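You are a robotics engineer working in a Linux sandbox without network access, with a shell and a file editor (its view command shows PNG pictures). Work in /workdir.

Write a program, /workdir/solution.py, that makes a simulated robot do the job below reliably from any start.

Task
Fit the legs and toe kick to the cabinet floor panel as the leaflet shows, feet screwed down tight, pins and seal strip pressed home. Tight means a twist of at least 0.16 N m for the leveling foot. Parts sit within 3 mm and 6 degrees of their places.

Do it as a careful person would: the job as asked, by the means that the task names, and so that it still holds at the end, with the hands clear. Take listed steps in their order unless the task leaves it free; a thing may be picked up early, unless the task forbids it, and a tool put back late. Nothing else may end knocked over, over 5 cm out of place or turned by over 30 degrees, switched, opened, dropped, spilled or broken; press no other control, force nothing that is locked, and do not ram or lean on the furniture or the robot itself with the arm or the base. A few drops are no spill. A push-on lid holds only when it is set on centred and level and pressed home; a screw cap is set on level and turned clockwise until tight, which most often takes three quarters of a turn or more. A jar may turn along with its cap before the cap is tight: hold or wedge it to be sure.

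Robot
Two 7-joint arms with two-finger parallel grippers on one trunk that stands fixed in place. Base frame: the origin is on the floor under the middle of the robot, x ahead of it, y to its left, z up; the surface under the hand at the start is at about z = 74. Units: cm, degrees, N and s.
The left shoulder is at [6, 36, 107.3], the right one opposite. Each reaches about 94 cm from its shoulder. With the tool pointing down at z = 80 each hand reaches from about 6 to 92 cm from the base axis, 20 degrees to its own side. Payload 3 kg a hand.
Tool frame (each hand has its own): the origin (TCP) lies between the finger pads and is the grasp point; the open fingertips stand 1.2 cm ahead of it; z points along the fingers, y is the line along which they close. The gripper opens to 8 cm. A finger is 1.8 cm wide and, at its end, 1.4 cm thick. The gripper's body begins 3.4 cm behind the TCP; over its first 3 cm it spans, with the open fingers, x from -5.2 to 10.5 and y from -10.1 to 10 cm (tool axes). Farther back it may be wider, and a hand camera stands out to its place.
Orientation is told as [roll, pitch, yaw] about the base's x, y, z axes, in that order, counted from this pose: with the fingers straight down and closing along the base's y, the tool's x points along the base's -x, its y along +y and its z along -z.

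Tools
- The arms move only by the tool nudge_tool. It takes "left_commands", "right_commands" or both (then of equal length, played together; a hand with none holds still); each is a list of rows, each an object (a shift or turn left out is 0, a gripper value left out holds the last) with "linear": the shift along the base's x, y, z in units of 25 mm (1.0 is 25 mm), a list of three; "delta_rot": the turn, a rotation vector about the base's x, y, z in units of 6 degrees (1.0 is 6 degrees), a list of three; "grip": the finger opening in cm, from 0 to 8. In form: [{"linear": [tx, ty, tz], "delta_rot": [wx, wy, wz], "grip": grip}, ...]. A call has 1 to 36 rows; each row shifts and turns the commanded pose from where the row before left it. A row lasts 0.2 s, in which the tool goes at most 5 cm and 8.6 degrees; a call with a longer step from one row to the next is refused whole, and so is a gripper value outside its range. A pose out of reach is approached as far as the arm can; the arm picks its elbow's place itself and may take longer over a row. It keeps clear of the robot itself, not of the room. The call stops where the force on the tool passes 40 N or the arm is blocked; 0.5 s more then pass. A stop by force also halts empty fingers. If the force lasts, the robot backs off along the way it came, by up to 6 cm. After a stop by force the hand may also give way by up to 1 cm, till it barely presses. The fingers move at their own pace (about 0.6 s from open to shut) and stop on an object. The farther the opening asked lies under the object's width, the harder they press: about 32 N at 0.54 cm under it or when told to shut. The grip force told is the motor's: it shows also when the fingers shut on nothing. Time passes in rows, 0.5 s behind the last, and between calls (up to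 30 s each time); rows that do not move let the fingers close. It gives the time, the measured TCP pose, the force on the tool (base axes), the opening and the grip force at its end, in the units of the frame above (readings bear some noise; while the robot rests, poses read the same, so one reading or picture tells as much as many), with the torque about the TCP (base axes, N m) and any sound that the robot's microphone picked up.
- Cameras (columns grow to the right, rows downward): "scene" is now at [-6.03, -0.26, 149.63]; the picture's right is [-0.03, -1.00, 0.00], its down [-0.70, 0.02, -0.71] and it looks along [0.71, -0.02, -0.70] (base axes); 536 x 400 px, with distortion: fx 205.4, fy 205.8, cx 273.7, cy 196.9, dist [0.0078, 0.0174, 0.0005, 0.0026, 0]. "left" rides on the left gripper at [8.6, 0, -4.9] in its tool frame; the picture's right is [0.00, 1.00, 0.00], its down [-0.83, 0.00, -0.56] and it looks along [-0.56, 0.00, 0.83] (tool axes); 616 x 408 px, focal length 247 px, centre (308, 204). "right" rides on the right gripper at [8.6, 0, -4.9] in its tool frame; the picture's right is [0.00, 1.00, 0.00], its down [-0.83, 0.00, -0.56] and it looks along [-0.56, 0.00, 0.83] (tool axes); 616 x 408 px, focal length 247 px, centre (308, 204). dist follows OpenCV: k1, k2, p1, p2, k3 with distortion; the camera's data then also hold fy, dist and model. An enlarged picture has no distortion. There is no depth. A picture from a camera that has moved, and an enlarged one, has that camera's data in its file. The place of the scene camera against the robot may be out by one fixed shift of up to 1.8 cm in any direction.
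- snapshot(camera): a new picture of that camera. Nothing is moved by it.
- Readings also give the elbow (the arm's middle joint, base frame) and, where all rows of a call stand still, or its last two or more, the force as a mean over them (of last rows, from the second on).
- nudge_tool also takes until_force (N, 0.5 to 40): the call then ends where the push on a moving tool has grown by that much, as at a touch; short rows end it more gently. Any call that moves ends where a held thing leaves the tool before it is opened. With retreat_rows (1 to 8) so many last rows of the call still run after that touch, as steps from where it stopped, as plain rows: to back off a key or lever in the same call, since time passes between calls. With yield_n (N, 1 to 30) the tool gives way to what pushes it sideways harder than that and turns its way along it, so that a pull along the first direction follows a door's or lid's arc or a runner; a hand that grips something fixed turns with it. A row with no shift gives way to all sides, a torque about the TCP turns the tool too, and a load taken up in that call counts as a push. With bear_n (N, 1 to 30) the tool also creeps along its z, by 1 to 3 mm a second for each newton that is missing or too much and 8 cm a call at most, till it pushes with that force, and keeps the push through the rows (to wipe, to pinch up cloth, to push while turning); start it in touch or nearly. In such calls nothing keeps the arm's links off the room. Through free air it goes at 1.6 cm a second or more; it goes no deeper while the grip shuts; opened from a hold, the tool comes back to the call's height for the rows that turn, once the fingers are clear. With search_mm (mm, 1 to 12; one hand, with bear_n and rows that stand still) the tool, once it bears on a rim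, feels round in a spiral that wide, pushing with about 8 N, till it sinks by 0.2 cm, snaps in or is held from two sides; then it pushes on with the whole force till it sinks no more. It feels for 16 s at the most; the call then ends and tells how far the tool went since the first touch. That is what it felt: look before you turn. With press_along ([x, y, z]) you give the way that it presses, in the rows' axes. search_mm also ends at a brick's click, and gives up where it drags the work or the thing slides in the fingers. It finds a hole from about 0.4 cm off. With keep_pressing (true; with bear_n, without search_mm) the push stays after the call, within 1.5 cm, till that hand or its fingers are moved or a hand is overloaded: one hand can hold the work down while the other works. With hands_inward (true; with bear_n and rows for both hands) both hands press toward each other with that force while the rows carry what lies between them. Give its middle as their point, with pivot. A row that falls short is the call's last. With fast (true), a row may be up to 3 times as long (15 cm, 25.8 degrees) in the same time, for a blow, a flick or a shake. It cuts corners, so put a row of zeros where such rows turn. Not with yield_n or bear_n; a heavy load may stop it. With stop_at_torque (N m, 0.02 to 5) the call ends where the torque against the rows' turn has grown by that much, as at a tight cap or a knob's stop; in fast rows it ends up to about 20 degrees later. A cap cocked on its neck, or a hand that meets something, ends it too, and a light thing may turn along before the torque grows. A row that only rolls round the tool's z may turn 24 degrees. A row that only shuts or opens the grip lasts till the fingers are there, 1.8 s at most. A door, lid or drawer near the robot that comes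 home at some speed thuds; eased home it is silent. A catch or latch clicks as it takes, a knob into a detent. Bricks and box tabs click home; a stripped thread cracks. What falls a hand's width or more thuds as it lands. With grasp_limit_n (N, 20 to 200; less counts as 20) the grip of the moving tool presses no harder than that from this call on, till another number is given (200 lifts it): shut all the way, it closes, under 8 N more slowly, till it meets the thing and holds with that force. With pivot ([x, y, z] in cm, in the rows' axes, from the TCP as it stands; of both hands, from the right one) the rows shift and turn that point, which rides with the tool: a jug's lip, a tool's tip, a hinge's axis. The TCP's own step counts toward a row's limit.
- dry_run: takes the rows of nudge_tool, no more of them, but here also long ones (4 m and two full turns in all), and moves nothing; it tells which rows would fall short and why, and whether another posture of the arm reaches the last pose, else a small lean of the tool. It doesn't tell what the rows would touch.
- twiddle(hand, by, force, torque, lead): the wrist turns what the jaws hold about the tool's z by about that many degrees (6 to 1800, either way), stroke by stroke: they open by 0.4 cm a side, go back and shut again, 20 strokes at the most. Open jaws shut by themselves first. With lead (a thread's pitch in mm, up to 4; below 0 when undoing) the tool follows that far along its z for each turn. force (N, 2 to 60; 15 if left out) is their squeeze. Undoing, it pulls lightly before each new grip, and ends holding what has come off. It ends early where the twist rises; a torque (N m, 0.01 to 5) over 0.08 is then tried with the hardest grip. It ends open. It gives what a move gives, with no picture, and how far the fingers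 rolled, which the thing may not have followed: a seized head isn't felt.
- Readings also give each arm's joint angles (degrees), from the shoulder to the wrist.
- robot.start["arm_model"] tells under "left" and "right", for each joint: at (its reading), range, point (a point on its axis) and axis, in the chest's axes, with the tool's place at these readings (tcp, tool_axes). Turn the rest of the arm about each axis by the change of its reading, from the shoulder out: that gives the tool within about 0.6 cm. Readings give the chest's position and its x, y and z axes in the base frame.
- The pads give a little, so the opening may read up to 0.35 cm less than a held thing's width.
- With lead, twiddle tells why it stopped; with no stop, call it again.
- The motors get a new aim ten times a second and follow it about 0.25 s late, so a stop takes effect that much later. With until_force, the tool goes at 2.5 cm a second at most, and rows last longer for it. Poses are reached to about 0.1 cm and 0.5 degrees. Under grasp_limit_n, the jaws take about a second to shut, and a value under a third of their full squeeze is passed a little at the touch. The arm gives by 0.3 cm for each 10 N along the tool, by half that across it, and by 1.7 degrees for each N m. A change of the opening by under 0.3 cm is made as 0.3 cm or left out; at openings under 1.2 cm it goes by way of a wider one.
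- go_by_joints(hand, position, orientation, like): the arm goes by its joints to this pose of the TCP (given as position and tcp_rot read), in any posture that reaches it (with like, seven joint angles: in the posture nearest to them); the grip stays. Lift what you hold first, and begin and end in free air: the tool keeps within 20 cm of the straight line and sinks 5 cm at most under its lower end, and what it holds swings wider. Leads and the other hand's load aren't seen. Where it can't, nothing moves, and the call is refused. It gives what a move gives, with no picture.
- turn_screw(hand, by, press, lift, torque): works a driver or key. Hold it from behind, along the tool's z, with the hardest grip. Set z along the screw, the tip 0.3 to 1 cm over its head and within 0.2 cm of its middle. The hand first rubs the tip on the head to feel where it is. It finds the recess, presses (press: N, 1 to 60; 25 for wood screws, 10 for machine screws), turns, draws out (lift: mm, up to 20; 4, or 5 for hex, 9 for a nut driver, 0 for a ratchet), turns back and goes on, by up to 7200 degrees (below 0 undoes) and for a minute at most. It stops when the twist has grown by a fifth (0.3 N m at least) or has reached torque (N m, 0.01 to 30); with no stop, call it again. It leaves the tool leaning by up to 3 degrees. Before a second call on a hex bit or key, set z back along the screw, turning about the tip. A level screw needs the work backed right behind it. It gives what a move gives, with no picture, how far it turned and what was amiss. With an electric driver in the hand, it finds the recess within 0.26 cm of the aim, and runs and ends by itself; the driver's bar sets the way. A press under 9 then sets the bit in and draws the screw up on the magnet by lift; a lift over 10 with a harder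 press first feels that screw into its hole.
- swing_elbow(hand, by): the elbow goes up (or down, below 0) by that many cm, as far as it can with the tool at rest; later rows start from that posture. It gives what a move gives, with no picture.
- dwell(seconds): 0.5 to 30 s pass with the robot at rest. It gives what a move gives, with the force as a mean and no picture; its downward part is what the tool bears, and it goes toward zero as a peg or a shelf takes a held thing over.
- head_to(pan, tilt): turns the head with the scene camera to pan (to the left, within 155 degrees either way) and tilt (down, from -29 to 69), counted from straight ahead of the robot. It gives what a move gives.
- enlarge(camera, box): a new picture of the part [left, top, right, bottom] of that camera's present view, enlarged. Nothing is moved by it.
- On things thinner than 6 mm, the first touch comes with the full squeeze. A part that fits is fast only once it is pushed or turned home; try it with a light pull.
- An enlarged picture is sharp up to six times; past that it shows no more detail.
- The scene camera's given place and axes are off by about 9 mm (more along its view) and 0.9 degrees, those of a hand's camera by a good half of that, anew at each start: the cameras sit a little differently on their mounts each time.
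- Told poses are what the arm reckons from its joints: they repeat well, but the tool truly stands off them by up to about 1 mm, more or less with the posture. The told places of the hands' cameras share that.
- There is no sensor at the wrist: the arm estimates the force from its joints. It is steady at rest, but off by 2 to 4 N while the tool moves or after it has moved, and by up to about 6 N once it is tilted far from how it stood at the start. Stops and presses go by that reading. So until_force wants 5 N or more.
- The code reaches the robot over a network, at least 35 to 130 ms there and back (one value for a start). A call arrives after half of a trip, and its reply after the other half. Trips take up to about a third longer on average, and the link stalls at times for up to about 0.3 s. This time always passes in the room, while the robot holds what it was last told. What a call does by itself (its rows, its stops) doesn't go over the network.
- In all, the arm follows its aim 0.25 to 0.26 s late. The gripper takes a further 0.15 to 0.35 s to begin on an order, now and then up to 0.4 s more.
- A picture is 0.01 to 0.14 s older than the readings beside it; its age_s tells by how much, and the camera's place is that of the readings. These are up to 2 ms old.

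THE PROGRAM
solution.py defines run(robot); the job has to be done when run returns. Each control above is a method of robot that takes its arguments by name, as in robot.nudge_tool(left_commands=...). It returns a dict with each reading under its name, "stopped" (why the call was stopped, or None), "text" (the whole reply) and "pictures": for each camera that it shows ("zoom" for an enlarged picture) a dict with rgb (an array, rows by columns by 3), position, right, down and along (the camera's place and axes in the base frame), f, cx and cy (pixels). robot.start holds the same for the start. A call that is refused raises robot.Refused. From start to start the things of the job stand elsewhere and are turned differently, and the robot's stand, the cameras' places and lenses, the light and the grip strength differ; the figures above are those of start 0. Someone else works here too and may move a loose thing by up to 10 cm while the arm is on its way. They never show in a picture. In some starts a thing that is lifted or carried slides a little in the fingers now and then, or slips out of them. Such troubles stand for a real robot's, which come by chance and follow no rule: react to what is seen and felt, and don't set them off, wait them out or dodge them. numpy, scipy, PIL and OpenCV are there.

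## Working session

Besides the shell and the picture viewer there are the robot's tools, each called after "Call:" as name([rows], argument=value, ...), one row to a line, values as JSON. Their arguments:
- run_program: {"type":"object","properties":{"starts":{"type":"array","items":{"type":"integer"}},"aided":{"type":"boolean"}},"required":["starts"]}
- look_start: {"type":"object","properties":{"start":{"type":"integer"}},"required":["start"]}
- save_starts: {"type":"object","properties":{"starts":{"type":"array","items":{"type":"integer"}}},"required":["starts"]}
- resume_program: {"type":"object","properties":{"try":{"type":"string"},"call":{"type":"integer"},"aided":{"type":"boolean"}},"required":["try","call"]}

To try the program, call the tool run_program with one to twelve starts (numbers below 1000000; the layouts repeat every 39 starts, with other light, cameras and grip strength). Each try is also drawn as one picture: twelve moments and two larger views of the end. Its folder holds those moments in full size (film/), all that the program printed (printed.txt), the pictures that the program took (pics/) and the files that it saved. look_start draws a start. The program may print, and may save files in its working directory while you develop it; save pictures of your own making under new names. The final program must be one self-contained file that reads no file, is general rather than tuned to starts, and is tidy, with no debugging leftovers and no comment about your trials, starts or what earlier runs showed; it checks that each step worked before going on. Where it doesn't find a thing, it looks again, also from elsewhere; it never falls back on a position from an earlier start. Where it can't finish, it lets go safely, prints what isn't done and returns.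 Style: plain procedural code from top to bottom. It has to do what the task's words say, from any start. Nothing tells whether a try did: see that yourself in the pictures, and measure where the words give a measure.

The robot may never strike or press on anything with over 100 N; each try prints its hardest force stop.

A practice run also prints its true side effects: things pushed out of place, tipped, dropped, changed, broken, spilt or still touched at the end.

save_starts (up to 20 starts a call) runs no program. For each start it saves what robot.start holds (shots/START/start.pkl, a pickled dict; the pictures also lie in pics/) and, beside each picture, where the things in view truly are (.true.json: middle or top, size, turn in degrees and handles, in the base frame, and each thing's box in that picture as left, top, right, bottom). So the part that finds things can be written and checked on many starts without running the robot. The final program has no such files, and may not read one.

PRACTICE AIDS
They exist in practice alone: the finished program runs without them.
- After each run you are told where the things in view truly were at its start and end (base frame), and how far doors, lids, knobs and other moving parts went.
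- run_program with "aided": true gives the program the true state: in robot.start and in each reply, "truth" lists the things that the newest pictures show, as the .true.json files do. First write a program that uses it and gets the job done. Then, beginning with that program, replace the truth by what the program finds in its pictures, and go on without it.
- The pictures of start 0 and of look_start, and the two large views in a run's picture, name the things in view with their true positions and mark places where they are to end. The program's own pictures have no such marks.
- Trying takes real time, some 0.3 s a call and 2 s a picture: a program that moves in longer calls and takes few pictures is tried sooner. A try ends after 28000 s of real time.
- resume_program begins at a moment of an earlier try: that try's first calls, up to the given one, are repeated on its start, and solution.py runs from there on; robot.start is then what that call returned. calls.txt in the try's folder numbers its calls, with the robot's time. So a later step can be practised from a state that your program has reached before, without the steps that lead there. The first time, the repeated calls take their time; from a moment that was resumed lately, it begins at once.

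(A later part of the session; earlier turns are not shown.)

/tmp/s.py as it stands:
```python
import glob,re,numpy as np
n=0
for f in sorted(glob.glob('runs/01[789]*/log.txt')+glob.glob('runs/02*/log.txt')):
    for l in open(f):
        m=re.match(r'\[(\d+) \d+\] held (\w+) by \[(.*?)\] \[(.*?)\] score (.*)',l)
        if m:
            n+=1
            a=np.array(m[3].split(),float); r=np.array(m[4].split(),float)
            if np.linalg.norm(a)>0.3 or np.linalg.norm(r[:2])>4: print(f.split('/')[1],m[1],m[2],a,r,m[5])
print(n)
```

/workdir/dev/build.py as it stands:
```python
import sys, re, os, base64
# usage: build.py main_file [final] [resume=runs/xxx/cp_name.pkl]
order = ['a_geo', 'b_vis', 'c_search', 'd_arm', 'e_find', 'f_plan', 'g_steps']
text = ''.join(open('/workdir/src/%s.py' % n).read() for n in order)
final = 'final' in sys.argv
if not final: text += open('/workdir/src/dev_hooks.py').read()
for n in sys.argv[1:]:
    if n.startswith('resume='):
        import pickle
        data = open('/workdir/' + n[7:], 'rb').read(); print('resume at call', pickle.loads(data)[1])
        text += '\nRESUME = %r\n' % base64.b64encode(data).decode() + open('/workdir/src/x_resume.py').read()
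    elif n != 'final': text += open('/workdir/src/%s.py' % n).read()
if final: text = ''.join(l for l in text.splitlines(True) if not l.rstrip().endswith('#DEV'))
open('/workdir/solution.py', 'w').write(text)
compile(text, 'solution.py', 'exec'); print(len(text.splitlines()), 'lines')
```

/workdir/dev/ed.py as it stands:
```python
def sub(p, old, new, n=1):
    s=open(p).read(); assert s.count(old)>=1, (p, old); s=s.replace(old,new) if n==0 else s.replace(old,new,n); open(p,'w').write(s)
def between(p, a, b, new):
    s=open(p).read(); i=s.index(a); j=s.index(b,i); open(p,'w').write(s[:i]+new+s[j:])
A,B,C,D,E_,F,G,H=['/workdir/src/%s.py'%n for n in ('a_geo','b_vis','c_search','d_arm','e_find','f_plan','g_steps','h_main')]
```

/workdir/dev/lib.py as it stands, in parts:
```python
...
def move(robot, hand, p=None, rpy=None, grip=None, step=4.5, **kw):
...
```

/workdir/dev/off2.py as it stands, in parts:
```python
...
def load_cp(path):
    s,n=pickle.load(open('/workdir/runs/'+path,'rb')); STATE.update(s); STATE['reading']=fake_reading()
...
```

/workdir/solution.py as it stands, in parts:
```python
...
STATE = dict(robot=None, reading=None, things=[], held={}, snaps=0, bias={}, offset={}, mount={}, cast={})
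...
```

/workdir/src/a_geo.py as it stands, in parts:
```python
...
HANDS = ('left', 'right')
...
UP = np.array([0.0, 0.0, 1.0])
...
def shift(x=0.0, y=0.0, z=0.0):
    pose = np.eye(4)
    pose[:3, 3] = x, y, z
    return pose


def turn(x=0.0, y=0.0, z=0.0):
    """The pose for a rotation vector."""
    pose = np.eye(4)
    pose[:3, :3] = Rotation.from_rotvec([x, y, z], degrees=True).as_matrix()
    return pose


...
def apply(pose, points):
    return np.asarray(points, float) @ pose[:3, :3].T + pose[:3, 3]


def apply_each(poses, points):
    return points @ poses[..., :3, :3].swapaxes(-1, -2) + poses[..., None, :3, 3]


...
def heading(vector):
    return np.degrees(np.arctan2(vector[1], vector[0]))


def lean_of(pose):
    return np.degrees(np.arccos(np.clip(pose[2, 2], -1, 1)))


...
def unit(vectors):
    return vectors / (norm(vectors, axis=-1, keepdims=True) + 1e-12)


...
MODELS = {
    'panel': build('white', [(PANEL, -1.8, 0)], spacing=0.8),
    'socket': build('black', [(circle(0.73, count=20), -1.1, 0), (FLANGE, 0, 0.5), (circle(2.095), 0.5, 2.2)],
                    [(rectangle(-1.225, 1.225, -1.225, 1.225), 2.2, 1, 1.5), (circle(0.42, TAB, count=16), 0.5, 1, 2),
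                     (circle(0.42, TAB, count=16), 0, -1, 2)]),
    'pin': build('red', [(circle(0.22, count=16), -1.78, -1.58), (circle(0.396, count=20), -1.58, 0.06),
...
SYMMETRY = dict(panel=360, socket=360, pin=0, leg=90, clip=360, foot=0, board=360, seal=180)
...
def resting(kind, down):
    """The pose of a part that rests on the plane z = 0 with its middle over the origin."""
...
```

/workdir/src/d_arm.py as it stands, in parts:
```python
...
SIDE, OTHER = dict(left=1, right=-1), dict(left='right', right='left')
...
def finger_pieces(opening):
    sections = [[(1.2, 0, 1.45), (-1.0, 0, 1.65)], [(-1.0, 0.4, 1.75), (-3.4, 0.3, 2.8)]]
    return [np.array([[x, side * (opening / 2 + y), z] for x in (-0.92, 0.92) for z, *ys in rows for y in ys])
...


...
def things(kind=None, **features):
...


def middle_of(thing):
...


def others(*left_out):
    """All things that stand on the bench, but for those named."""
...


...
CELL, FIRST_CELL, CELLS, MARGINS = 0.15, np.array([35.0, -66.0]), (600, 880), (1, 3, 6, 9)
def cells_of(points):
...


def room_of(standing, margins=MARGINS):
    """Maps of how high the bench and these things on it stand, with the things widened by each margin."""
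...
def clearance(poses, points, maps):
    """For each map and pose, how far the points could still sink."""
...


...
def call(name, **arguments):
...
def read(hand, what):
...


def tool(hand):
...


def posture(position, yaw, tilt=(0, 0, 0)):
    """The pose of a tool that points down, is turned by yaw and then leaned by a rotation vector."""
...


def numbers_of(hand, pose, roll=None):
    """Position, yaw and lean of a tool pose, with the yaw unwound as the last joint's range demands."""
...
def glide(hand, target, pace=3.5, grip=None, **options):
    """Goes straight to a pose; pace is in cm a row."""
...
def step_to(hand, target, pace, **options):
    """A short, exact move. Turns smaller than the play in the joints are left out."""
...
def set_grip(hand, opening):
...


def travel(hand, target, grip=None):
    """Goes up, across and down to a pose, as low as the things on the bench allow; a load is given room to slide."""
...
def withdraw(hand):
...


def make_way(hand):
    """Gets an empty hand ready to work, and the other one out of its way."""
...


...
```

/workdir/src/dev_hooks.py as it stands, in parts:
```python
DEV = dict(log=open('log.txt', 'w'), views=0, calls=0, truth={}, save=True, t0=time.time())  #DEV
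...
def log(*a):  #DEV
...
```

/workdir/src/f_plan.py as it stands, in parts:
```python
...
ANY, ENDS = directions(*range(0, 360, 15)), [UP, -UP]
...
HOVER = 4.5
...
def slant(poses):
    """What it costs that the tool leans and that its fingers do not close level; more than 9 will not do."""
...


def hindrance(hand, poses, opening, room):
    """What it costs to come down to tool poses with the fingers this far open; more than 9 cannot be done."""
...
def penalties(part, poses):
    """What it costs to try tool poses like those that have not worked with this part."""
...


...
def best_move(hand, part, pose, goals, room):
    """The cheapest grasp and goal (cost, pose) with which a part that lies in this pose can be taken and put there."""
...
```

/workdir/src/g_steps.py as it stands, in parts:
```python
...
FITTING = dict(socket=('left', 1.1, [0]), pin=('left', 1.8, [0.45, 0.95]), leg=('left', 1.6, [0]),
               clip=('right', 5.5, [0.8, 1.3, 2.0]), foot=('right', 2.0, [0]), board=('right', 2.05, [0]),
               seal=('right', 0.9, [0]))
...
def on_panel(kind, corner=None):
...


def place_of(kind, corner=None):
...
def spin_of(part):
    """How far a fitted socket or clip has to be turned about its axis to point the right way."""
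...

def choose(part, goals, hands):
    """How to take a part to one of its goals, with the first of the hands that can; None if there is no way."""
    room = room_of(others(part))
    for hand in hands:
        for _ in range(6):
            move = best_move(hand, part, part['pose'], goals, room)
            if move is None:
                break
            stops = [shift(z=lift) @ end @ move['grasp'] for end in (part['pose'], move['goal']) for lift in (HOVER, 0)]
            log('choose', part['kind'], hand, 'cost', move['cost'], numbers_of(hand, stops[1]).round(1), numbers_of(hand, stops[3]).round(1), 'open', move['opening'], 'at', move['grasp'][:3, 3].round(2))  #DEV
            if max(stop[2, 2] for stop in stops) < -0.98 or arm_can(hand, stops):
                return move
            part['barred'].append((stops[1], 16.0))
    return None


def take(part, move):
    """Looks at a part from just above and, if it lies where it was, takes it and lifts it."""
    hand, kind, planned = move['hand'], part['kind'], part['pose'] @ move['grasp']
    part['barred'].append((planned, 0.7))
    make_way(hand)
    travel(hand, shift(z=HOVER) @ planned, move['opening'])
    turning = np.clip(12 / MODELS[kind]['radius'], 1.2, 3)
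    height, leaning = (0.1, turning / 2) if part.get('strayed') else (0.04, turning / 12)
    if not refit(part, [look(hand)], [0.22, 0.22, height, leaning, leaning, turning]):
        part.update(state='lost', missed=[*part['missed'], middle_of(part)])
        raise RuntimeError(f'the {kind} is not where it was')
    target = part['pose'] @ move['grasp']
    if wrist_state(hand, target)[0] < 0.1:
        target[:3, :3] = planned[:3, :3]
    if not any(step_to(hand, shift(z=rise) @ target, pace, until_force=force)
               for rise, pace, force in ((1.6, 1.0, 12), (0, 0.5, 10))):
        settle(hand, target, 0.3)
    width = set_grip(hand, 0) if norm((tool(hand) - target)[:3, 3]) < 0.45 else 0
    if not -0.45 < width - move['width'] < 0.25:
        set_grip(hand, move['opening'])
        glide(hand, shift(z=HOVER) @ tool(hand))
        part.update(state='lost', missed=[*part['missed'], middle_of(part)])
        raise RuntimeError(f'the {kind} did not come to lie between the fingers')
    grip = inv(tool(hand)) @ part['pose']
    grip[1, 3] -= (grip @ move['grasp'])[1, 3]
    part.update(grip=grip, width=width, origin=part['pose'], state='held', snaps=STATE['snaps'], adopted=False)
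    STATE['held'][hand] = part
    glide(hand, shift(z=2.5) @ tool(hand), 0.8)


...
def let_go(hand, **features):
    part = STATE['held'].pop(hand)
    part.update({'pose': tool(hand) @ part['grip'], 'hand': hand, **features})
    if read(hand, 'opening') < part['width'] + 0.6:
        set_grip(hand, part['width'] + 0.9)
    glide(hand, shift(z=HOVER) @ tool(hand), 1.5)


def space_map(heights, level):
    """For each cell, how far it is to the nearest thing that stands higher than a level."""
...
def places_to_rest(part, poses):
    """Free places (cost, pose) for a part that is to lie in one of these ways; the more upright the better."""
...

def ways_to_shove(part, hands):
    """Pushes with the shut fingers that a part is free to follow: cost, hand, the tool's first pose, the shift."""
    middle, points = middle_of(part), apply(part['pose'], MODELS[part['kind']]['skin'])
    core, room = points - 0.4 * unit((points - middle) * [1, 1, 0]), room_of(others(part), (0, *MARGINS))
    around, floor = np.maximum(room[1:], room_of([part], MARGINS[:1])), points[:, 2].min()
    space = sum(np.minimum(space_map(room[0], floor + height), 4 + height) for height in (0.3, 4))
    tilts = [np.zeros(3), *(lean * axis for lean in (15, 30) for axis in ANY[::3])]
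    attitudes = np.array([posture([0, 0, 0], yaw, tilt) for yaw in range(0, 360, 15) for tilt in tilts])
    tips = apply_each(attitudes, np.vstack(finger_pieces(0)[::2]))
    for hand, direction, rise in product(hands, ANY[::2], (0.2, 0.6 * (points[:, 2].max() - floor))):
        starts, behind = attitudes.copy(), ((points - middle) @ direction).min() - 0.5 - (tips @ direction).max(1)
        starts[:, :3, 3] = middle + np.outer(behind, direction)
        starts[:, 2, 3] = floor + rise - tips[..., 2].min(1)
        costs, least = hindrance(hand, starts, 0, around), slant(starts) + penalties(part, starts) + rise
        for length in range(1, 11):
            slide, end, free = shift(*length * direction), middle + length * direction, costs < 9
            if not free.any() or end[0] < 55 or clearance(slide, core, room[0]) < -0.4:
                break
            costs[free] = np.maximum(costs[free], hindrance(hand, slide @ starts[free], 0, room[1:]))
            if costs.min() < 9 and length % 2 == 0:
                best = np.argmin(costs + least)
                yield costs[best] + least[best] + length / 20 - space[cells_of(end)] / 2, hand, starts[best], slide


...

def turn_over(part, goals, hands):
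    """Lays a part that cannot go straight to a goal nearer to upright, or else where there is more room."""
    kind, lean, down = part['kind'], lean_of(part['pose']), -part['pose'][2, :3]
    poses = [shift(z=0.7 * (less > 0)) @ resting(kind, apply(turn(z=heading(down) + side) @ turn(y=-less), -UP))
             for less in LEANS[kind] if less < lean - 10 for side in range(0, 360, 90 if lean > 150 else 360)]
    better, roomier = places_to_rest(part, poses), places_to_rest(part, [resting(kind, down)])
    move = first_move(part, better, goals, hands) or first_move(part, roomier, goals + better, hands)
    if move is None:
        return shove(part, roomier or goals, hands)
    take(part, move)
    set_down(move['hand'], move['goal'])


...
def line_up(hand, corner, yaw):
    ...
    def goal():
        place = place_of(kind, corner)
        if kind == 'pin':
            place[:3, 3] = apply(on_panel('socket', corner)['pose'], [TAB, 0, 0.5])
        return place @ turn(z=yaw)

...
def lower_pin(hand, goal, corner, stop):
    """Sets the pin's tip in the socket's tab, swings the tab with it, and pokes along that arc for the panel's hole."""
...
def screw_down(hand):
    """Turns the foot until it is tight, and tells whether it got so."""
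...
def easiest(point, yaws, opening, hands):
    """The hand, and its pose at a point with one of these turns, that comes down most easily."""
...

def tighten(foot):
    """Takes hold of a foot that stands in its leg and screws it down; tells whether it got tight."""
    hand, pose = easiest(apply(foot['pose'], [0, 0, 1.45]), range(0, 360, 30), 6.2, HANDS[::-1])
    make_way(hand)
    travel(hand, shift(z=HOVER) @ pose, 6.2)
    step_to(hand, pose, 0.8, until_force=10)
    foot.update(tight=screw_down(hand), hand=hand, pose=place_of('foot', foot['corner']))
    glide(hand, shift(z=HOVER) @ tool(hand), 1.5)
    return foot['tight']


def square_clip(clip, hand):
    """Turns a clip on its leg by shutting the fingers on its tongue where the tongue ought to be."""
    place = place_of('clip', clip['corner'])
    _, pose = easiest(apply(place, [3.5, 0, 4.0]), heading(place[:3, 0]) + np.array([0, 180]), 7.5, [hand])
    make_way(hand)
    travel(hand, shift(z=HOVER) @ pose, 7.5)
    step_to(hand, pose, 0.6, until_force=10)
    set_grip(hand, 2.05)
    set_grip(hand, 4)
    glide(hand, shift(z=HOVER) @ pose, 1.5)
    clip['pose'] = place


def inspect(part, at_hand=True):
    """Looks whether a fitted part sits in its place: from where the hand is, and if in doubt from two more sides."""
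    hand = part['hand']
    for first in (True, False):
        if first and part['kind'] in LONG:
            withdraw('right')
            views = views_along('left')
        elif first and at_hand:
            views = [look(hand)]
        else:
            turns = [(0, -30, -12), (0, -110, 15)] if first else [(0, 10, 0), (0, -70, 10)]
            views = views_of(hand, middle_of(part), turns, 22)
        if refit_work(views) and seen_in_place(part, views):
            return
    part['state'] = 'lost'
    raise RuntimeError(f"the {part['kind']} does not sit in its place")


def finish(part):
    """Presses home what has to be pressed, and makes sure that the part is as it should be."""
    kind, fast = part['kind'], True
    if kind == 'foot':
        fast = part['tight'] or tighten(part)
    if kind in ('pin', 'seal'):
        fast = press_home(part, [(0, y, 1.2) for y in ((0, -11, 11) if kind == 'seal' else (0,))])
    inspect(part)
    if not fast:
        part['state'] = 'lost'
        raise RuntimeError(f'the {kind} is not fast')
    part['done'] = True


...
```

```bash
cd /workdir; cp -r src dev/old/src_023; cat > /tmp/e.py <<'E'
exec(open('/workdir/dev/ed.py').read())
between(G, "def ways_to_shove(part, hands):", "def turn_over(", '''ATTITUDES = np.array([posture([0, 0, 0], yaw, lean * axis)
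                      for yaw in range(0, 360, 15) for lean, axis in [(0, UP), *product((15, 30), ANY[::3])]])


def ways_to_touch(part, points, direction):
    """Openings, heights and tool poses that put the shut fingers behind a part, or one finger into a clip's ring."""
    middle, floor, top = middle_of(part), points[:, 2].min(), points[:, 2].max()
    tips = apply_each(ATTITUDES, np.vstack(finger_pieces(0)[::2]))
    behind = middle + np.outer(((points - middle) @ direction).min() - 0.5 - (tips @ direction).max(1), direction)
    ways = [(0, rise, behind, tips) for rise in (0.2, 0.6 * (top - floor))]
    if part['kind'] == 'clip' and lean_of(part['pose']) < 10:
        ways += [(8, 0.3, part['pose'][:3, 3] - ATTITUDES[:, :3, :3] @ [0, 4.72 * side, 0.8],
                  apply_each(ATTITUDES, finger)) for side, finger in zip((-1, 1), finger_pieces(8)[::2])]
    for opening, rise, positions, tips in ways:
        poses = ATTITUDES.copy()
        poses[:, :3, 3] = np.c_[positions[:, :2], floor + rise - tips[..., 2].min(1)]
        yield opening, rise, poses


def ways_to_shove(part, hands):
    """Pushes that a part is free to follow: their cost, the hand, its opening, its first pose and the shift."""
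    middle, points = middle_of(part), apply(part['pose'], MODELS[part['kind']]['skin'])
    core, room = points - 0.4 * unit((points - middle) * [1, 1, 0]), room_of(others(part), (0, *MARGINS))
    around = np.maximum(room[1:], room_of([part], MARGINS[:1]))
    space = sum(np.minimum(space_map(room[0], points[:, 2].min() + height), 4 + height) for height in (0.3, 4))
    for hand, direction in product(hands, ANY[::2]):
        for opening, rise, starts in ways_to_touch(part, points, direction):
            costs = hindrance(hand, starts, opening, room[1:] if opening else around)
            least = slant(starts) + penalties(part, starts) + rise
            for length in range(1, 11):
                slide, end, free = shift(*length * direction), middle + length * direction, costs < 9
                if not free.any() or end[0] < 55 or clearance(slide, core, room[0]) < -0.4:
                    break
                costs[free] = np.maximum(costs[free], hindrance(hand, slide @ starts[free], opening, room[1:]))
                if costs.min() < 9 and length % 2 == 0:
                    best, gain = np.argmin(costs + least), space[cells_of(end)] / 2 - max(end[0] - 84, 0)
                    yield costs[best] + least[best] + length / 20 - gain, hand, opening, starts[best], slide


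def shove(part, goals, hands):
    """Pushes a part that no hand can take nearer or toward more room, if possible to where it can go on to a goal."""
    ways, room = sorted(ways_to_shove(part, hands), key=lambda way: way[0]), room_of(others(part))
    if not ways or part['kind'] == 'board':
        part.update(state='lost', missed=[*part['missed'], middle_of(part)])
        raise RuntimeError(f"the {part['kind']} lies where no hand can get at it")
    useful = (way for way in ways[:80] if any(best_move(h, part, way[4] @ part['pose'], goals, room) for h in hands))
    _, hand, opening, start, slide = next(useful, ways[0])
    log('shove', part['kind'], hand, opening, numbers_of(hand, start).round(1), slide[:3, 3])  #DEV
    part['barred'].append((start, 1.0))
    reach_down(hand, start, opening)
    step_to(hand, slide @ start, 0.5, until_force=10)
    lift(hand)
    part.update(state='lost', pose=slide @ part['pose'])


''')
sub(G, '''def choose(part, goals, hands):''', '''def reach_down(hand, pose, opening):
    make_way(hand)
    travel(hand, shift(z=HOVER) @ pose, opening)
    step_to(hand, pose, 0.7, until_force=10)


def lift(hand):
    glide(hand, shift(z=HOVER) @ tool(hand), 1.5)


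def choose(part, goals, hands):''')
sub(G, "stops = [shift(z=lift) @ end @ move['grasp'] for end in (part['pose'], move['goal']) for lift in (HOVER, 0)]",
       "stops = [shift(z=rise) @ end @ move['grasp'] for end in (part['pose'], move['goal']) for rise in (HOVER, 0)]")
sub(G, '''        set_grip(hand, move['opening'])
        glide(hand, shift(z=HOVER) @ tool(hand))
''', '''        set_grip(hand, move['opening'])
        lift(hand)
''')
sub(G, '''        set_grip(hand, part['width'] + 0.9)
    glide(hand, shift(z=HOVER) @ tool(hand), 1.5)
''', '''        set_grip(hand, part['width'] + 0.9)
    lift(hand)
''')
between(G, "def tighten(foot):", "def inspect(", '''def tighten(foot):
    """Takes hold of a foot that stands in its leg and screws it down; tells whether it got tight."""
    hand, pose = easiest(apply(foot['pose'], [0, 0, 1.45]), range(0, 360, 30), 6.2, HANDS[::-1])
    reach_down(hand, pose, 6.2)
    foot.update(tight=screw_down(hand), hand=hand, pose=place_of('foot', foot['corner']))
    lift(hand)
    return foot['tight']


def square_socket(socket, hand):
    """Turns a socket in its hole until its tab points the right way."""
    reach_down(*easiest(apply(socket['pose'], 2 * UP), range(0, 360, 30), 5.8, [hand]), 5.8)
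    call('twiddle', hand=hand, by=float(-spin_of(socket)))
    set_grip(hand, 5.8)
    lift(hand)
    withdraw(hand)
    socket['pose'] = place_of('socket', socket['corner'])


def square_clip(clip, hand):
    """Turns a clip on its leg by shutting the fingers on its tongue where the tongue ought to be."""
    place = place_of('clip', clip['corner'])
    reach_down(*easiest(apply(place, [3.5, 0, 4.0]), heading(place[:3, 0]) + np.array([0, 180]), 7.5, [hand]), 7.5)
    set_grip(hand, 2.05)
    set_grip(hand, 4)
    lift(hand)
    clip['pose'] = place


''')
sub(G, '''    if kind == 'pin':
        return lower_pin(hand, goal, corner, stop)
''', '''    if kind == 'pin' and abs(spin_of(on_panel('socket', corner))) > 20:
        square_socket(on_panel('socket', corner), OTHER[hand])
        return False
    if kind == 'pin':
        return lower_pin(hand, goal, corner, stop)
''')
sub(G, '''def finish(part):
    """Presses home what has to be pressed, and makes sure that the part is as it should be."""
    kind, fast = part['kind'], True
''', '''def check_tab(pin):
    """Makes sure that a pin which stands in the panel's hole also goes through its socket's tab."""
    socket = on_panel('socket', pin['corner'])
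    socket['hand'] = pin['hand']
    inspect(socket)
    if abs(spin_of(socket)) > 12:
        pin.update(state='lost', adopted=True)
        raise RuntimeError("the pin stands beside its socket's tab")


def finish(part):
    """Presses home what has to be pressed, and makes sure that the part is as it should be."""
    kind, fast = part['kind'], True
    if kind == 'pin':
        check_tab(part)
''')
E
python3 /tmp/e.py; grep -n "\blift\b" src/[a-h]_*.py | cut -c1-140; cat > /tmp/t.py <<'E'
exec(open('/workdir/dev/off2.py').read())
load_cp('023_start26/cp_clip3_0.pkl')
part=things('clip',state='loose')[0]
t=time.time(); ways=sorted(ways_to_shove(part,['right','left']),key=lambda w:w[0]); print(len(ways),time.time()-t)
goals=[(0.6*k, place_of('clip',3)@shift(z=s)) for k,s in enumerate(FITTING['clip'][2])]
room=room_of(others(part))
for w in ways[:12]:
    m=best_move('right',part,w[4]@part['pose'],goals,room)
    print(round(w[0],2),w[1],w[2],numbers_of(w[1],w[3]).round(1),w[4][:2,3], m and m['cost'])
E
python3 /tmp/t.py
```

```text
src/g_steps.py:188:def lift(hand):
src/g_steps.py:228:        lift(hand)
src/g_steps.py:252:    lift(hand)
src/g_steps.py:368:    lift(hand)
src/g_steps.py:616:    lift(hand)
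src/g_steps.py:625:    lift(hand)
src/g_steps.py:636:    lift(hand)
53 0.3148014545440674
-1.65 right 8 [ 87.9 -30.4  75.7 135.  -10.6 -10.6   0. ] [-5.   -8.66] 1.5173742662524932
-0.84 right 8 [ 87.9 -30.4  75.7 135.  -10.6 -10.6   0. ] [-4.    -6.928] 1.7938192827216266
-0.69 right 8 [ 92.  -31.8  76.5  15.   -0.  -30.    0. ] [-5.   -8.66] 1.5173742662524932
0.18 right 8 [ 87.9 -30.4  75.7 135.  -10.6 -10.6   0. ] [-3.    -5.196] 2.153480519045205
0.21 right 8 [ 92.  -31.8  76.5  15.   -0.  -30.    0. ] [-4.    -6.928] 1.7938192827216266
1.22 right 8 [ 92.  -31.8  76.5  15.   -0.  -30.    0. ] [-3.    -5.196] 2.153480519045205
1.23 right 8 [ 87.9 -30.4  75.7 135.  -10.6 -10.6   0. ] [-2.    -3.464] 3.0716560075094956
1.41 right 8 [ 87.9 -30.4  75.7 135.  -10.6 -10.6   0. ] [-1.732 -1.   ] 4.279379088224565
1.41 right 8 [ 87.9 -30.4  75.7 135.  -10.6 -10.6   0. ] [-2.  0.] 4.788729148520184
1.86 right 8 [ 87.9 -30.4  75.7 135.  -10.6 -10.6   0. ] [-1.    -1.732] 4.348321531946693
2.28 right 8 [ 92.  -31.8  76.5  15.   -0.  -30.    0. ] [-2.    -3.464] 3.0716560075094956
2.3 right 8 [ 87.9 -30.4  75.7 135.  -10.6 -10.6   0. ] [-1.732  1.   ] 4.943904975716754
```

```bash
cd /workdir; cat > /tmp/t.py <<'E'
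exec(open('/workdir/dev/off2.py').read())
DEV['log']=open('/dev/null','w')
arm_can=lambda hand,stops: True
import sys
kind=sys.argv[1]
load_cp('023_start26/cp_clip3_0.pkl' if kind=='clip' else '023_start26/cp_leg0_0.pkl')
part=things(kind,state='loose')[0]; corner=3 if kind=='clip' else 0
first,_,stops=FITTING[kind]; hands=[first,OTHER[first]]
goals=[(0.6*k, place_of(kind,corner)@shift(z=s)@turn(z=y)) for k,s in enumerate(stops) for y in range(0,360,SYMMETRY[kind] or 15)]
room=room_of(others(part)); H=room_of(others(part),[0])[0]
xs=np.arange(76,104,3)
print('     ',' '.join('%3d'%x for x in xs))
for y in (np.arange(-17,-54,-3) if kind=='clip' else np.arange(14,54,3)):
    row=[]
    for x in xs:
        s=''
        for yaw in (-30,20):
            part['pose']=shift(x,y,74)@turn(z=yaw); part['barred']=[]; part['holds']=kind
            if clearance(part['pose'],MODELS[kind]['skin'],H)<-0.3: s+='#'; continue
            if choose(part,goals,hands): s+='.'; continue
            roomier=places_to_rest(part,[resting(kind,(0,0,-1))])
            if choose(part,roomier,hands): s+='2'; continue
            ways=sorted(ways_to_shove(part,hands),key=lambda w:w[0])
            s+= 'X' if not ways else 's' if any(best_move(first,part,w[4]@part['pose'],roomier,room) for w in ways[:20]) else '?'
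        row.append(s)
    print('%5d'%y,' '.join('%3s'%s for s in row),flush=True)
E
(python3 /tmp/t.py clip > /tmp/o1 2>&1 &  python3 /tmp/t.py leg > /tmp/o2 2>&1; wait); cat /tmp/o1 /tmp/o2; grep -B3 -A14 'TROUBLE the seal is not' runs/023_start23/log.txt | grep -E 'choose|found|refit seal' | cut -c1-150
```

```text
       76  79  82  85  88  91  94  97 100 103
  -17  ##  ##  ##  ##  ?#  XX  ##  ##  ##  ##
  -20  ##  ##  ##  ##  ##  XX  ##  ##  ##  ##
  -23  ##  ##  ##  ##  ??  ??  XX  XX  XX  XX
  -26  ##  ##  ##  ##  ##  ss  ??  XX  XX  XX
  -29  ##  ##  ##  ##  ##  .2  ss  XX  XX  XX
  -32  .s  ..  ..  ..  ..  ..  22  XX  XX  XX
  -35  ..  ..  ..  ..  ..  ..  2.  XX  XX  XX
  -38  ..  ..  ..  ..  ..  ..  2.  XX  XX  XX
  -41  ..  ..  ..  ..  ..  ..  2.  XX  XX  XX
  -44  ..  ..  ..  ..  ..  ..  2.  XX  XX  XX
  -47  ..  ..  ..  ..  ..  ..  2.  XX  XX  XX
  -50  ..  ..  ..  ..  ..  ..  2.  XX  XX  XX
  -53  ..  ..  ..  ..  ..  2.  ??  XX  XX  XX
       76  79  82  85  88  91  94  97 100 103
   14  ##  ..  ..  ..  ..  ..  ##  ##  ##  ##
   17  ##  ..  ..  ..  ..  ..  ##  ##  ##  ##
   20  ##  ##  ..  ..  ..  ..  ##  ##  ##  ##
   23  ##  ##  ..  ..  ..  ..  ##  ##  ##  ##
   26  ##  ##  ..  ..  ..  ..  ..  XX  XX  XX
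   29  ##  ##  ..  ..  ..  ..  ..  ..  XX  XX
   32  ##  ##  ..  ..  ..  ..  ..  ..  XX  XX
   35  ##  ##  ..  ..  ..  ..  ..  ..  XX  XX
   38  ##  ##  ..  ..  ..  ..  ..  ..  XX  XX
   41  ##  ##  ..  ..  ..  ..  ..  ..  XX  XX
   44  ..  ..  ..  ..  ..  ..  ..  XX  XX  XX
   47  ..  ..  ..  ..  ..  ..  ..  XX  XX  XX
   50  ..  ..  ..  ..  ..  ..  ..  XX  XX  XX
   53  ..  ..  ..  ..  ..  ..  ..  XX  XX  XX
[452 1355] refit seal by [-0.011  0.718  0.001] [-0.   0.   0.6] score 0.225
[459 1367] found again seal [ 79.46 -29.47  74.  ] yaw 90.0 lean 1.2 0.783 None
[459 1367] choose seal right cost 0.606 [ 79.5 -29.4  75.4  -0.   -1.2   0.3   0. ] [74.2 -0.2 84.6 89.9  0.  -0.   0. ] open 3.5 at [0.   0.   1.45]
```

```bash
cd /workdir; sed -i 's/\*product((15, 30), ANY\[::3\])\]\])/*product((15, 30, 45), ANY[::3])]])/' src/g_steps.py; cat > src/x_spin.py <<'E'


# practice harness: the sockets are spun before the pins go in
plain_step = do_step
SPUN = []
def do_step(kind, corner):
    if (kind, corner) == ('pin', 0) and not SPUN:
        SPUN.append(1)
        import random
        rng = random.Random(int(STATE['robot'].start['pictures']['scene']['rgb'].sum()))
        for c in range(4):
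            s = on_panel('socket', c); angle = rng.choice([-1, 1]) * rng.choice([18, 24, 45, 90, 150])
            s['pose'] = s['pose'] @ turn(z=-angle); log('SPIN', c, angle)
            square_socket(s, 'left')
    plain_step(kind, corner)
E
python3 dev/build.py h_main x_spin; awk 'length>120 && !/#DEV/' solution.py; timeout 500 python3 /tmp/t.py clip; python3 dev/mock.py 1 0.05 | tail -5; python3 dev/build.py h_main x_spin
```

```text
1958 lines
       76  79  82  85  88  91  94  97 100 103
  -17  ##  ##  ##  ##  ?#  XX  ##  ##  ##  ##
  -20  ##  ##  ##  ##  ##  XX  ##  ##  ##  ##
  -23  ##  ##  ##  ##  ??  ??  XX  XX  XX  XX
  -26  ##  ##  ##  ##  ##  ss  ??  ??  XX  XX
  -29  ##  ##  ##  ##  ##  .2  ss  ??  XX  XX
  -32  .s  ..  ..  ..  ..  ..  22  ??  XX  XX
  -35  ..  ..  ..  ..  ..  ..  2.  ??  XX  XX
  -38  ..  ..  ..  ..  ..  ..  2.  ??  XX  XX
  -41  ..  ..  ..  ..  ..  ..  2.  ??  XX  XX
  -44  ..  ..  ..  ..  ..  ..  2.  ??  XX  XX
  -47  ..  ..  ..  ..  ..  ..  2.  ??  XX  XX
  -50  ..  ..  ..  ..  ..  ..  2.  XX  XX  XX
  -53  ..  ..  ..  ..  ..  2.  ss  XX  XX  XX
the pin slipped out of the fingers
the clip is not where it was
the foot did not come to lie between the fingers
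Done.
calls 338 s 19
1958 lines
```

Call:
run_program(starts=[26,65,130,104], aided=true)

```text
start 26: the program ran to its end; ended at 1657 s after 508 calls; force stops 0; side effects: none; picture: runs/024_start26/film.png
truly, at the start (base frame, cm): cabinet floor panel middle [73.8, 1.4, 74.9], turned -93.0 degrees; leg socket middle [62.4, 37.4, 77.1], turned -96.0 degrees; cabinet leg middle [89.8, 27.3, 77.6], turned -80.0 degrees; leg socket middle [61.3, 25.9, 77.1], turned -96.0 degrees; cabinet leg middle [85.0, 34.9, 77.6], turned -69.0 degrees; leg socket middle [70.3, 36.6, 77.1], turned -96.0 degrees; cabinet leg middle [84.1, 26.2, 77.6], turned -91.0 degrees; leg socket middle [69.2, 25.2, 77.1], turned -96.0 degrees; cabinet leg middle [85.3, 20.9, 77.6], turned -109.0 degrees; toe kick clip middle [92.0, -27.5, 75.7], turned -108.0 degrees; toe kick clip middle [84.3, -44.6, 75.7], turned -86.0 degrees; toe kick board middle [71.6, -21.1, 78.7], turned 5.0 degrees; locking pin middle [77.5, 38.1, 76.3], turned -96.0 degrees; leveling foot middle [61.8, -35.2, 76.3], turned -95.0 degrees; locking pin middle [77.0, 32.6, 76.3], turned -96.0 degrees; leveling foot middle [61.0, -43.4, 76.3], turned -95.0 degrees
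truly, at the end (base frame, cm): cabinet floor panel middle [62.3, 0.0, 74.9], turned -89.0 degrees; leg socket middle [52.9, -10.2, 76.3], turned 89.0 degrees; cabinet leg middle [52.7, 11.1, 79.9], turned -91.0 degrees; leg socket middle [52.6, 9.9, 76.3], turned -91.0 degrees; cabinet leg middle [52.9, -11.3, 79.9], turned -92.0 degrees; leg socket middle [69.9, -9.9, 76.3], turned 89.0 degrees; cabinet leg middle [69.6, 11.3, 79.9], turned 179.0 degrees; leg socket middle [69.6, 10.2, 76.3], turned -90.0 degrees; cabinet leg middle [69.9, -11.1, 79.9], turned -92.0 degrees; toe kick clip middle [70.6, -11.0, 79.7], turned -89.0 degrees; toe kick clip middle [70.3, 11.4, 79.7], turned -89.0 degrees; toe kick board middle [73.7, 0.3, 79.9], turned -89.0 degrees; locking pin middle [69.9, -7.5, 76.0], turned -129.0 degrees; leveling foot middle [69.6, 11.3, 83.2], turned -115.0 degrees; locking pin middle [69.7, 7.7, 76.0], turned -165.0 degrees; leveling foot middle [69.9, -11.1, 83.2], turned 108.0 degrees
the leg slipped out of the fingers
the clip is not where it was
Done.

start 65: the program ran to its end; ended at 1457 s after 470 calls; force stops 0; side effects: none; picture: runs/024_start65/film.png
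truly, at the start (base frame, cm): cabinet floor panel middle [73.8, 1.4, 74.9], turned -93.0 degrees; leg socket middle [62.4, 37.4, 77.1], turned -96.0 degrees; cabinet leg middle [89.8, 27.3, 77.6], turned -80.0 degrees; leg socket middle [61.3, 25.9, 77.1], turned -96.0 degrees; cabinet leg middle [85.0, 34.9, 77.6], turned -69.0 degrees; leg socket middle [70.3, 36.6, 77.1], turned -96.0 degrees; cabinet leg middle [84.1, 26.2, 77.6], turned -91.0 degrees; leg socket middle [69.2, 25.2, 77.1], turned -96.0 degrees; cabinet leg middle [85.3, 20.9, 77.6], turned -109.0 degrees; toe kick clip middle [92.0, -27.5, 75.7], turned -108.0 degrees; toe kick clip middle [84.3, -44.6, 75.7], turned -86.0 degrees; toe kick board middle [71.6, -21.1, 78.7], turned 5.0 degrees; locking pin middle [77.5, 38.1, 76.3], turned -96.0 degrees; leveling foot middle [61.8, -35.2, 76.3], turned -95.0 degrees; locking pin middle [77.0, 32.6, 76.3], turned -96.0 degrees; leveling foot middle [61.0, -43.4, 76.3], turned -95.0 degrees
truly, at the end (base frame, cm): cabinet floor panel middle [62.4, 0.1, 74.9], turned -90.0 degrees; leg socket middle [53.0, -10.0, 76.3], turned 89.0 degrees; cabinet leg middle [52.9, 11.2, 79.9], turned -93.0 degrees; leg socket middle [52.9, 10.1, 76.3], turned -91.0 degrees; cabinet leg middle [53.0, -11.2, 79.9], turned -93.0 degrees; leg socket middle [70.0, -9.9, 76.3], turned 89.0 degrees; cabinet leg middle [69.8, 11.3, 79.9], turned -91.0 degrees; leg socket middle [69.8, 10.2, 76.3], turned -90.0 degrees; cabinet leg middle [69.9, -11.1, 79.9], turned 179.0 degrees; toe kick clip middle [70.6, -11.0, 79.7], turned -90.0 degrees; toe kick clip middle [70.6, 11.3, 79.7], turned -90.0 degrees; toe kick board middle [73.7, 0.3, 79.9], turned -90.0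 degrees; locking pin middle [70.0, -7.5, 76.0], turned -126.0 degrees; leveling foot middle [69.8, 11.3, 83.2], turned -129.0 degrees; locking pin middle [69.9, 7.7, 76.0], turned -154.0 degrees; leveling foot middle [69.9, -11.1, 83.2], turned -130.0 degrees
Done.

start 130: the program ran to its end; ended at 1492 s after 500 calls; force stops 0; side effects: none; picture: runs/024_start130/film.png
truly, at the start (base frame, cm): cabinet floor panel middle [69.2, 0.6, 74.9], turned -91.0 degrees; leg socket middle [57.2, 37.2, 77.1], turned -86.0 degrees; cabinet leg middle [88.8, 41.6, 77.6], turned -62.0 degrees; leg socket middle [57.9, 25.7, 77.1], turned -86.0 degrees; cabinet leg middle [87.3, 34.5, 77.6], turned -97.0 degrees; leg socket middle [65.2, 37.7, 77.1], turned -86.0 degrees; cabinet leg middle [80.4, 30.1, 77.6], turned -70.0 degrees; leg socket middle [65.9, 26.2, 77.1], turned -86.0 degrees; cabinet leg middle [82.8, 21.5, 77.6], turned -97.0 degrees; toe kick clip middle [87.5, -34.1, 75.7], turned -92.0 degrees; toe kick clip middle [78.2, -39.6, 75.7], turned -93.0 degrees; toe kick board middle [70.1, -21.1, 78.7], turned 1.0 degrees; locking pin middle [72.0, 40.3, 76.3], turned -86.0 degrees; leveling foot middle [58.7, -33.7, 76.3], turned -93.0 degrees; locking pin middle [72.4, 34.8, 76.3], turned -86.0 degrees; leveling foot middle [58.3, -41.9, 76.3], turned -93.0 degrees
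truly, at the end (base frame, cm): cabinet floor panel middle [62.7, -0.2, 74.9], turned -90.0 degrees; leg socket middle [53.1, -10.2, 76.3], turned 88.0 degrees; cabinet leg middle [53.3, 11.0, 79.9], turned -92.0 degrees; leg socket middle [53.3, 9.9, 76.3], turned -92.0 degrees; cabinet leg middle [53.1, -11.3, 79.9], turned 176.0 degrees; leg socket middle [70.1, -10.3, 76.3], turned 88.0 degrees; cabinet leg middle [70.3, 11.0, 79.9], turned -93.0 degrees; leg socket middle [70.2, 9.8, 76.3], turned -92.0 degrees; cabinet leg middle [70.1, -11.4, 79.9], turned -93.0 degrees; toe kick clip middle [70.8, -11.4, 79.7], turned -91.0 degrees; toe kick clip middle [71.0, 11.0, 79.7], turned -91.0 degrees; toe kick board middle [74.1, 0.0, 79.9], turned -91.0 degrees; locking pin middle [70.2, -7.8, 76.0], turned -132.0 degrees; leveling foot middle [70.3, 11.0, 83.2], turned 152.0 degrees; locking pin middle [70.2, 7.4, 76.0], turned -115.0 degrees; leveling foot middle [70.1, -11.4, 83.2], turned 112.0 degrees
the foot slipped out of the fingers
the seal slipped out of the fingers
Done.

start 104: the program ran to its end; ended at 1501 s after 472 calls; force stops 0; side effects: none; picture: runs/024_start104/film.png
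truly, at the start (base frame, cm): cabinet floor panel middle [73.8, 1.4, 74.9], turned -93.0 degrees; leg socket middle [62.4, 37.4, 77.1], turned -96.0 degrees; cabinet leg middle [89.8, 27.3, 77.6], turned -80.0 degrees; leg socket middle [61.3, 25.9, 77.1], turned -96.0 degrees; cabinet leg middle [85.0, 34.9, 77.6], turned -69.0 degrees; leg socket middle [70.3, 36.6, 77.1], turned -96.0 degrees; cabinet leg middle [84.1, 26.2, 77.6], turned -91.0 degrees; leg socket middle [69.2, 25.2, 77.1], turned -96.0 degrees; cabinet leg middle [85.3, 20.9, 77.6], turned -109.0 degrees; toe kick clip middle [92.0, -27.5, 75.7], turned -108.0 degrees; toe kick clip middle [84.3, -44.6, 75.7], turned -86.0 degrees; toe kick board middle [71.6, -21.1, 78.7], turned 5.0 degrees; locking pin middle [77.5, 38.1, 76.3], turned -96.0 degrees; leveling foot middle [61.8, -35.2, 76.3], turned -95.0 degrees; locking pin middle [77.0, 32.6, 76.3], turned -96.0 degrees; leveling foot middle [61.0, -43.4, 76.3], turned -95.0 degrees
truly, at the end (base frame, cm): cabinet floor panel middle [62.4, -0.1, 74.9], turned -90.0 degrees; leg socket middle [52.9, -10.1, 76.3], turned 88.0 degrees; cabinet leg middle [53.1, 11.1, 79.9], turned -92.0 degrees; leg socket middle [53.0, 10.0, 76.3], turned -92.0 degrees; cabinet leg middle [52.8, -11.3, 79.9], turned -93.0 degrees; leg socket middle [69.9, -10.2, 76.3], turned 88.0 degrees; cabinet leg middle [70.1, 11.0, 79.9], turned -92.0 degrees; leg socket middle [70.0, 9.9, 76.3], turned -92.0 degrees; cabinet leg middle [69.8, -11.4, 79.9], turned -93.0 degrees; toe kick clip middle [70.6, -11.4, 79.7], turned -91.0 degrees; toe kick clip middle [70.8, 11.0, 79.7], turned -91.0 degrees; toe kick board middle [73.9, -0.1, 79.9], turned -91.0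 degrees; locking pin middle [69.9, -7.8, 76.0], turned -130.0 degrees; leveling foot middle [70.1, 11.0, 83.2], turned -157.0 degrees; locking pin middle [70.0, 7.4, 76.0], turned -170.0 degrees; leveling foot middle [69.8, -11.4, 83.2], turned 109.0 degrees
Done.
```

```bash
cd /workdir; for s in 26 65 130 104; do echo == $s; grep -E 'SPIN|spin |shove|TROUBLE|unwind|found again|in place socket .* yaw -?[0-9][0-9]' runs/024_start$s/log.txt | cut -c1-130 | awk '!/in place socket/ || $1!=last; {last=$1}'; done
```

```text
== 26
[114 250] SPIN 0 -150
[121 279] SPIN 1 24
[121 279] unwind left [-136.2   26.9  135.4  145.1  -22.6   56.6   15.1]
[129 307] SPIN 2 150
[135 340] SPIN 3 24
[149 378] in place socket 0 [-0.06  0.09 -0.  ] yaw -150.8 lean 0.2 score 0.648 ('leg socket', [52.1, 12.0, 76.3], 120.0, 0, [74.7
[161 427] spin 0.311 lowered [0.037 0.068 0.55 ]
[178 454] in place socket 1 [ 0.03  0.05 -0.01] yaw 23.2 lean 0.1 score 0.67 ('leg socket', [52.5, -10.3, 76.3], 114.0, 0, [74.7, 
[190 495] spin 0.305 lowered [0.029 0.008 0.523]
[207 522] in place socket 2 [ 0.11  0.11 -0.04] yaw 151.9 lean 0.3 score 0.653 ('leg socket', [70.1, 12.3, 76.3], 63.0, 0, [74.7, 
[219 579] spin 0.018 lowered [ 0.037 -0.036  0.597]
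[236 608] in place socket 3 [ 0.02 -0.02 -0.06] yaw 23.8 lean 0.3 score 0.67 ('leg socket', [69.5, -10.0, 76.3], 115.0, 0, [74.7, 
[248 651] spin 0.065 lowered [ 0.009 -0.02   0.511]
[277 698] TROUBLE the leg slipped out of the fingers
[284 710] found again leg [83.96 26.29 73.99] yaw 74.8 lean 0.4 0.54 ('cabinet leg', [83.9, 26.2, 77.6], -105.0, 0, [74.0, 81.2])
[330 807] TROUBLE the clip is not where it was
[337 820] found again clip [ 81.54 -37.98  74.05] yaw 14.5 lean 0.2 0.671 ('toe kick clip', [82.1, -38.0, 75.7], -75.0, 0, [74.0, 
[351 860] shove clip right 8 [ 87.9 -30.4  75.7 135.  -10.6 -10.6   0. ] [-5.   -8.66  0.  ]
[361 892] found again clip [ 86.74 -35.31  74.04] yaw 28.7 lean 0.5 0.695 ('toe kick clip', [87.3, -35.1, 75.7], -61.0, 0, [74.0, 
== 65
[115 254] SPIN 0 45
[121 275] SPIN 1 90
[127 300] SPIN 2 -90
[133 324] SPIN 3 18
[147 361] in place socket 0 [-0.02  0.01  0.06] yaw 36.5 lean 0.2 score 0.627 ('leg socket', [53.6, 10.3, 76.3], -53.0, 0, [74.7, 
[159 405] spin 0.024 lowered [ 0.012 -0.002  0.549]
[176 432] in place socket 1 [ 0.06 -0.01 -0.07] yaw 90.9 lean 0.1 score 0.516 ('leg socket', [52.0, -11.2, 76.3], -179.0, 0, [74.7
[188 475] spin -0.337 lowered [-0.069 -0.002  0.515]
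[205 502] in place socket 2 [-0.06  0.04  0.03] yaw -87.6 lean 0.3 score 0.617 ('leg socket', [68.8, 11.3, 76.3], -178.0, 0, [74.7
[217 549] spin 1.99 lowered [0.095 0.007 0.644]
[234 578] in place socket 3 [ 0.04 -0.01 -0.06] yaw 17.7 lean 0.3 score 0.592 ('leg socket', [69.7, -9.9, 76.3], 109.0, 0, [74.7, 
[237 585] spin -17.811 lowered [ 0.07  -0.038  1.103]
[320 729] shove clip right 8 [ 87.7 -30.6  75.7 135.  -10.6 -10.6   0. ] [-5.   -8.66  0.  ]
[330 760] found again clip [ 86.63 -35.45  73.99] yaw 28.6 lean 0.9 0.672 ('toe kick clip', [87.3, -35.2, 75.7], -61.0, 0, [74.0, 
== 130
[114 244] SPIN 0 18
[120 264] SPIN 1 24
[126 287] SPIN 2 -18
[132 307] SPIN 3 -45
[146 344] in place socket 0 [ 0.07 -0.01  0.1 ] yaw 17.5 lean 0.1 score 0.659 ('leg socket', [53.5, 10.0, 76.3], -72.0, 0, [74.7, 
[149 352] spin -17.701 lowered [0.121 0.032 1.193]
[168 382] in place socket 1 [-0.   -0.06  0.03] yaw 21.5 lean 0.2 score 0.519 ('leg socket', [52.7, -10.3, 76.3], 111.0, 0, [74.7,
[180 422] spin -0.194 lowered [-0.025  0.054  0.796]
[197 448] in place socket 2 [-0.19 -0.11  0.1 ] yaw -16.9 lean 0.4 score 0.66 ('leg socket', [69.8, 10.0, 76.3], -107.0, 0, [74.7,
[200 456] spin 17.08 lowered [ 0.122 -0.019  1.232]
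[225 492] in place socket 3 [ 0.03 -0.01  0.14] yaw -43.2 lean 0.1 score 0.546 ('leg socket', [70.8, -10.6, 76.3], 46.0, 0, [74.7,
[237 535] spin 0.716 lowered [ 0.033 -0.014  0.617]
[338 708] TROUBLE the foot slipped out of the fingers
[345 720] found again foot [ 58.5  -33.72  76.6 ] yaw 0.2 lean 0.5 0.751 ('leveling foot', [58.6, -33.7, 76.3], -96.0, 0, [74.6, 7
[441 1320] TROUBLE the seal slipped out of the fingers
[448 1330] found again seal [ 70.11 -26.85  74.02] yaw 89.1 lean 1.1 0.777 ('toe kick clip', [70.7, -11.4, 79.7], -90.0, 0, [78.0,
== 104
[116 255] SPIN 0 45
[122 277] SPIN 1 18
[128 299] SPIN 2 150
[134 331] SPIN 3 90
[148 370] in place socket 0 [0.1  0.01 0.08] yaw 44.8 lean 0.2 score 0.705 ('leg socket', [53.7, 10.2, 76.3], -45.0, 0, [74.7, 78.
[160 416] spin -0.658 lowered [-0.017 -0.011  0.553]
[177 443] in place socket 1 [ 0.02 -0.04  0.01] yaw 18.4 lean 0.2 score 0.583 ('leg socket', [52.5, -10.2, 76.3], 109.0, 0, [74.7,
[180 450] spin -18.691 lowered [ 0.077 -0.128  1.177]
[199 479] in place socket 2 [-0.08 -0.02  0.07] yaw 150.1 lean 0.1 score 0.7 ('leg socket', [70.4, 12.1, 76.3], 60.0, 0, [74.7, 78
[211 536] spin -1.391 lowered [ 0.049 -0.001  0.618]
[228 564] in place socket 3 [ 0.08 -0.   -0.  ] yaw 90.1 lean 0.2 score 0.694 ('leg socket', [68.7, -11.3, 76.3], 179.0, 0, [74.7,
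[240 615] spin 1.246 lowered [-0.068 -0.062  0.572]
[321 753] shove clip right 8 [ 87.9 -30.5  75.7 135.  -10.6 -10.6   0. ] [-5.   -8.66  0.  ]
[331 784] found again clip [ 86.85 -35.3   74.01] yaw 27.8 lean 0.6 0.705 ('toe kick clip', [87.3, -35.0, 75.7], -62.0, 0, [74.0, 
[433 1397] unwind left [ 137.5  -51.7 -116.4   94.6  -25.7   55.   -67.9]
```

```bash
cd /workdir; cat > /tmp/t3.py <<'E'
import re,glob
for r in sorted(glob.glob('/workdir/runs/02[034]_start*')+glob.glob('/workdir/runs/01[6-9]_start*')):
    d={}
    try:
      for l in open(r+'/log.txt'):
        m=re.match(r'\[(\d+) (\d+)\] in place clip (\d) .* yaw (\S+) lean',l)
        if m: d.setdefault(m[3],[]).append(float(m[4]))
    except FileNotFoundError: continue
    if any(abs(x)>4 for v in d.values() for x in v): print(r[-12:], d)
    else: print('.',end='')
E
python3 /tmp/t3.py; for r in runs/02[34]_start*; do echo $r $(grep -c unwind $r/log.txt) $(grep -h unwind $r/log.txt | cut -c1-70 | tr '\n' ' '); done
```

```text
................/018_start16 {'2': [0.2, -0.3], '3': [-21.6, -2.6]}
....s/018_start5 {'2': [-36.0, -1.4], '3': [0.7, -3.9]}
../019_start13 {'2': [16.1, -2.0], '3': [-0.6, -2.2]}
/019_start15 {'2': [-15.7, -0.9], '3': [0.5, -1.9]}
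.../019_start40 {'2': [-16.6, -3.4], '3': [0.3, -1.2]}
./019_start50 {'2': [0.1, -1.9], '3': [-15.5, 0.0]}
...../020_start82 {'2': [0.4, 10.2, -0.4], '3': [0.4, -0.4]}
............./023_start23 {'2': [14.4, -2.6], '3': [-1.8, -4.4]}
...../024_start26 {'2': [-0.1, -2.1], '3': [-13.2, -8.4, 0.2]}
.runs/023_start120 0
runs/023_start125 1 [369 1098] unwind left [ 136.7 -51.5 -116.2 95.4 -25.7 54.5 -68
runs/023_start130 0
runs/023_start20 0
runs/023_start21 0
runs/023_start22 0
runs/023_start23 2 [270 546] unwind left [ 92.7 55. -37.8 119.5 41.1 -24.7 18.5] [304 648] unwind left [ 85.8 52.6 -52.7 108.6 -14.8 25.6 -85.6]
runs/023_start24 0
runs/023_start25 0
runs/023_start26 0
runs/024_start104 1 [433 1397] unwind left [ 137.5 -51.7 -116.4 94.6 -25.7 55. -67
runs/024_start130 0
runs/024_start26 1 [121 279] unwind left [-136.2 26.9 135.4 145.1 -22.6 56.6 15.
runs/024_start65 0
```

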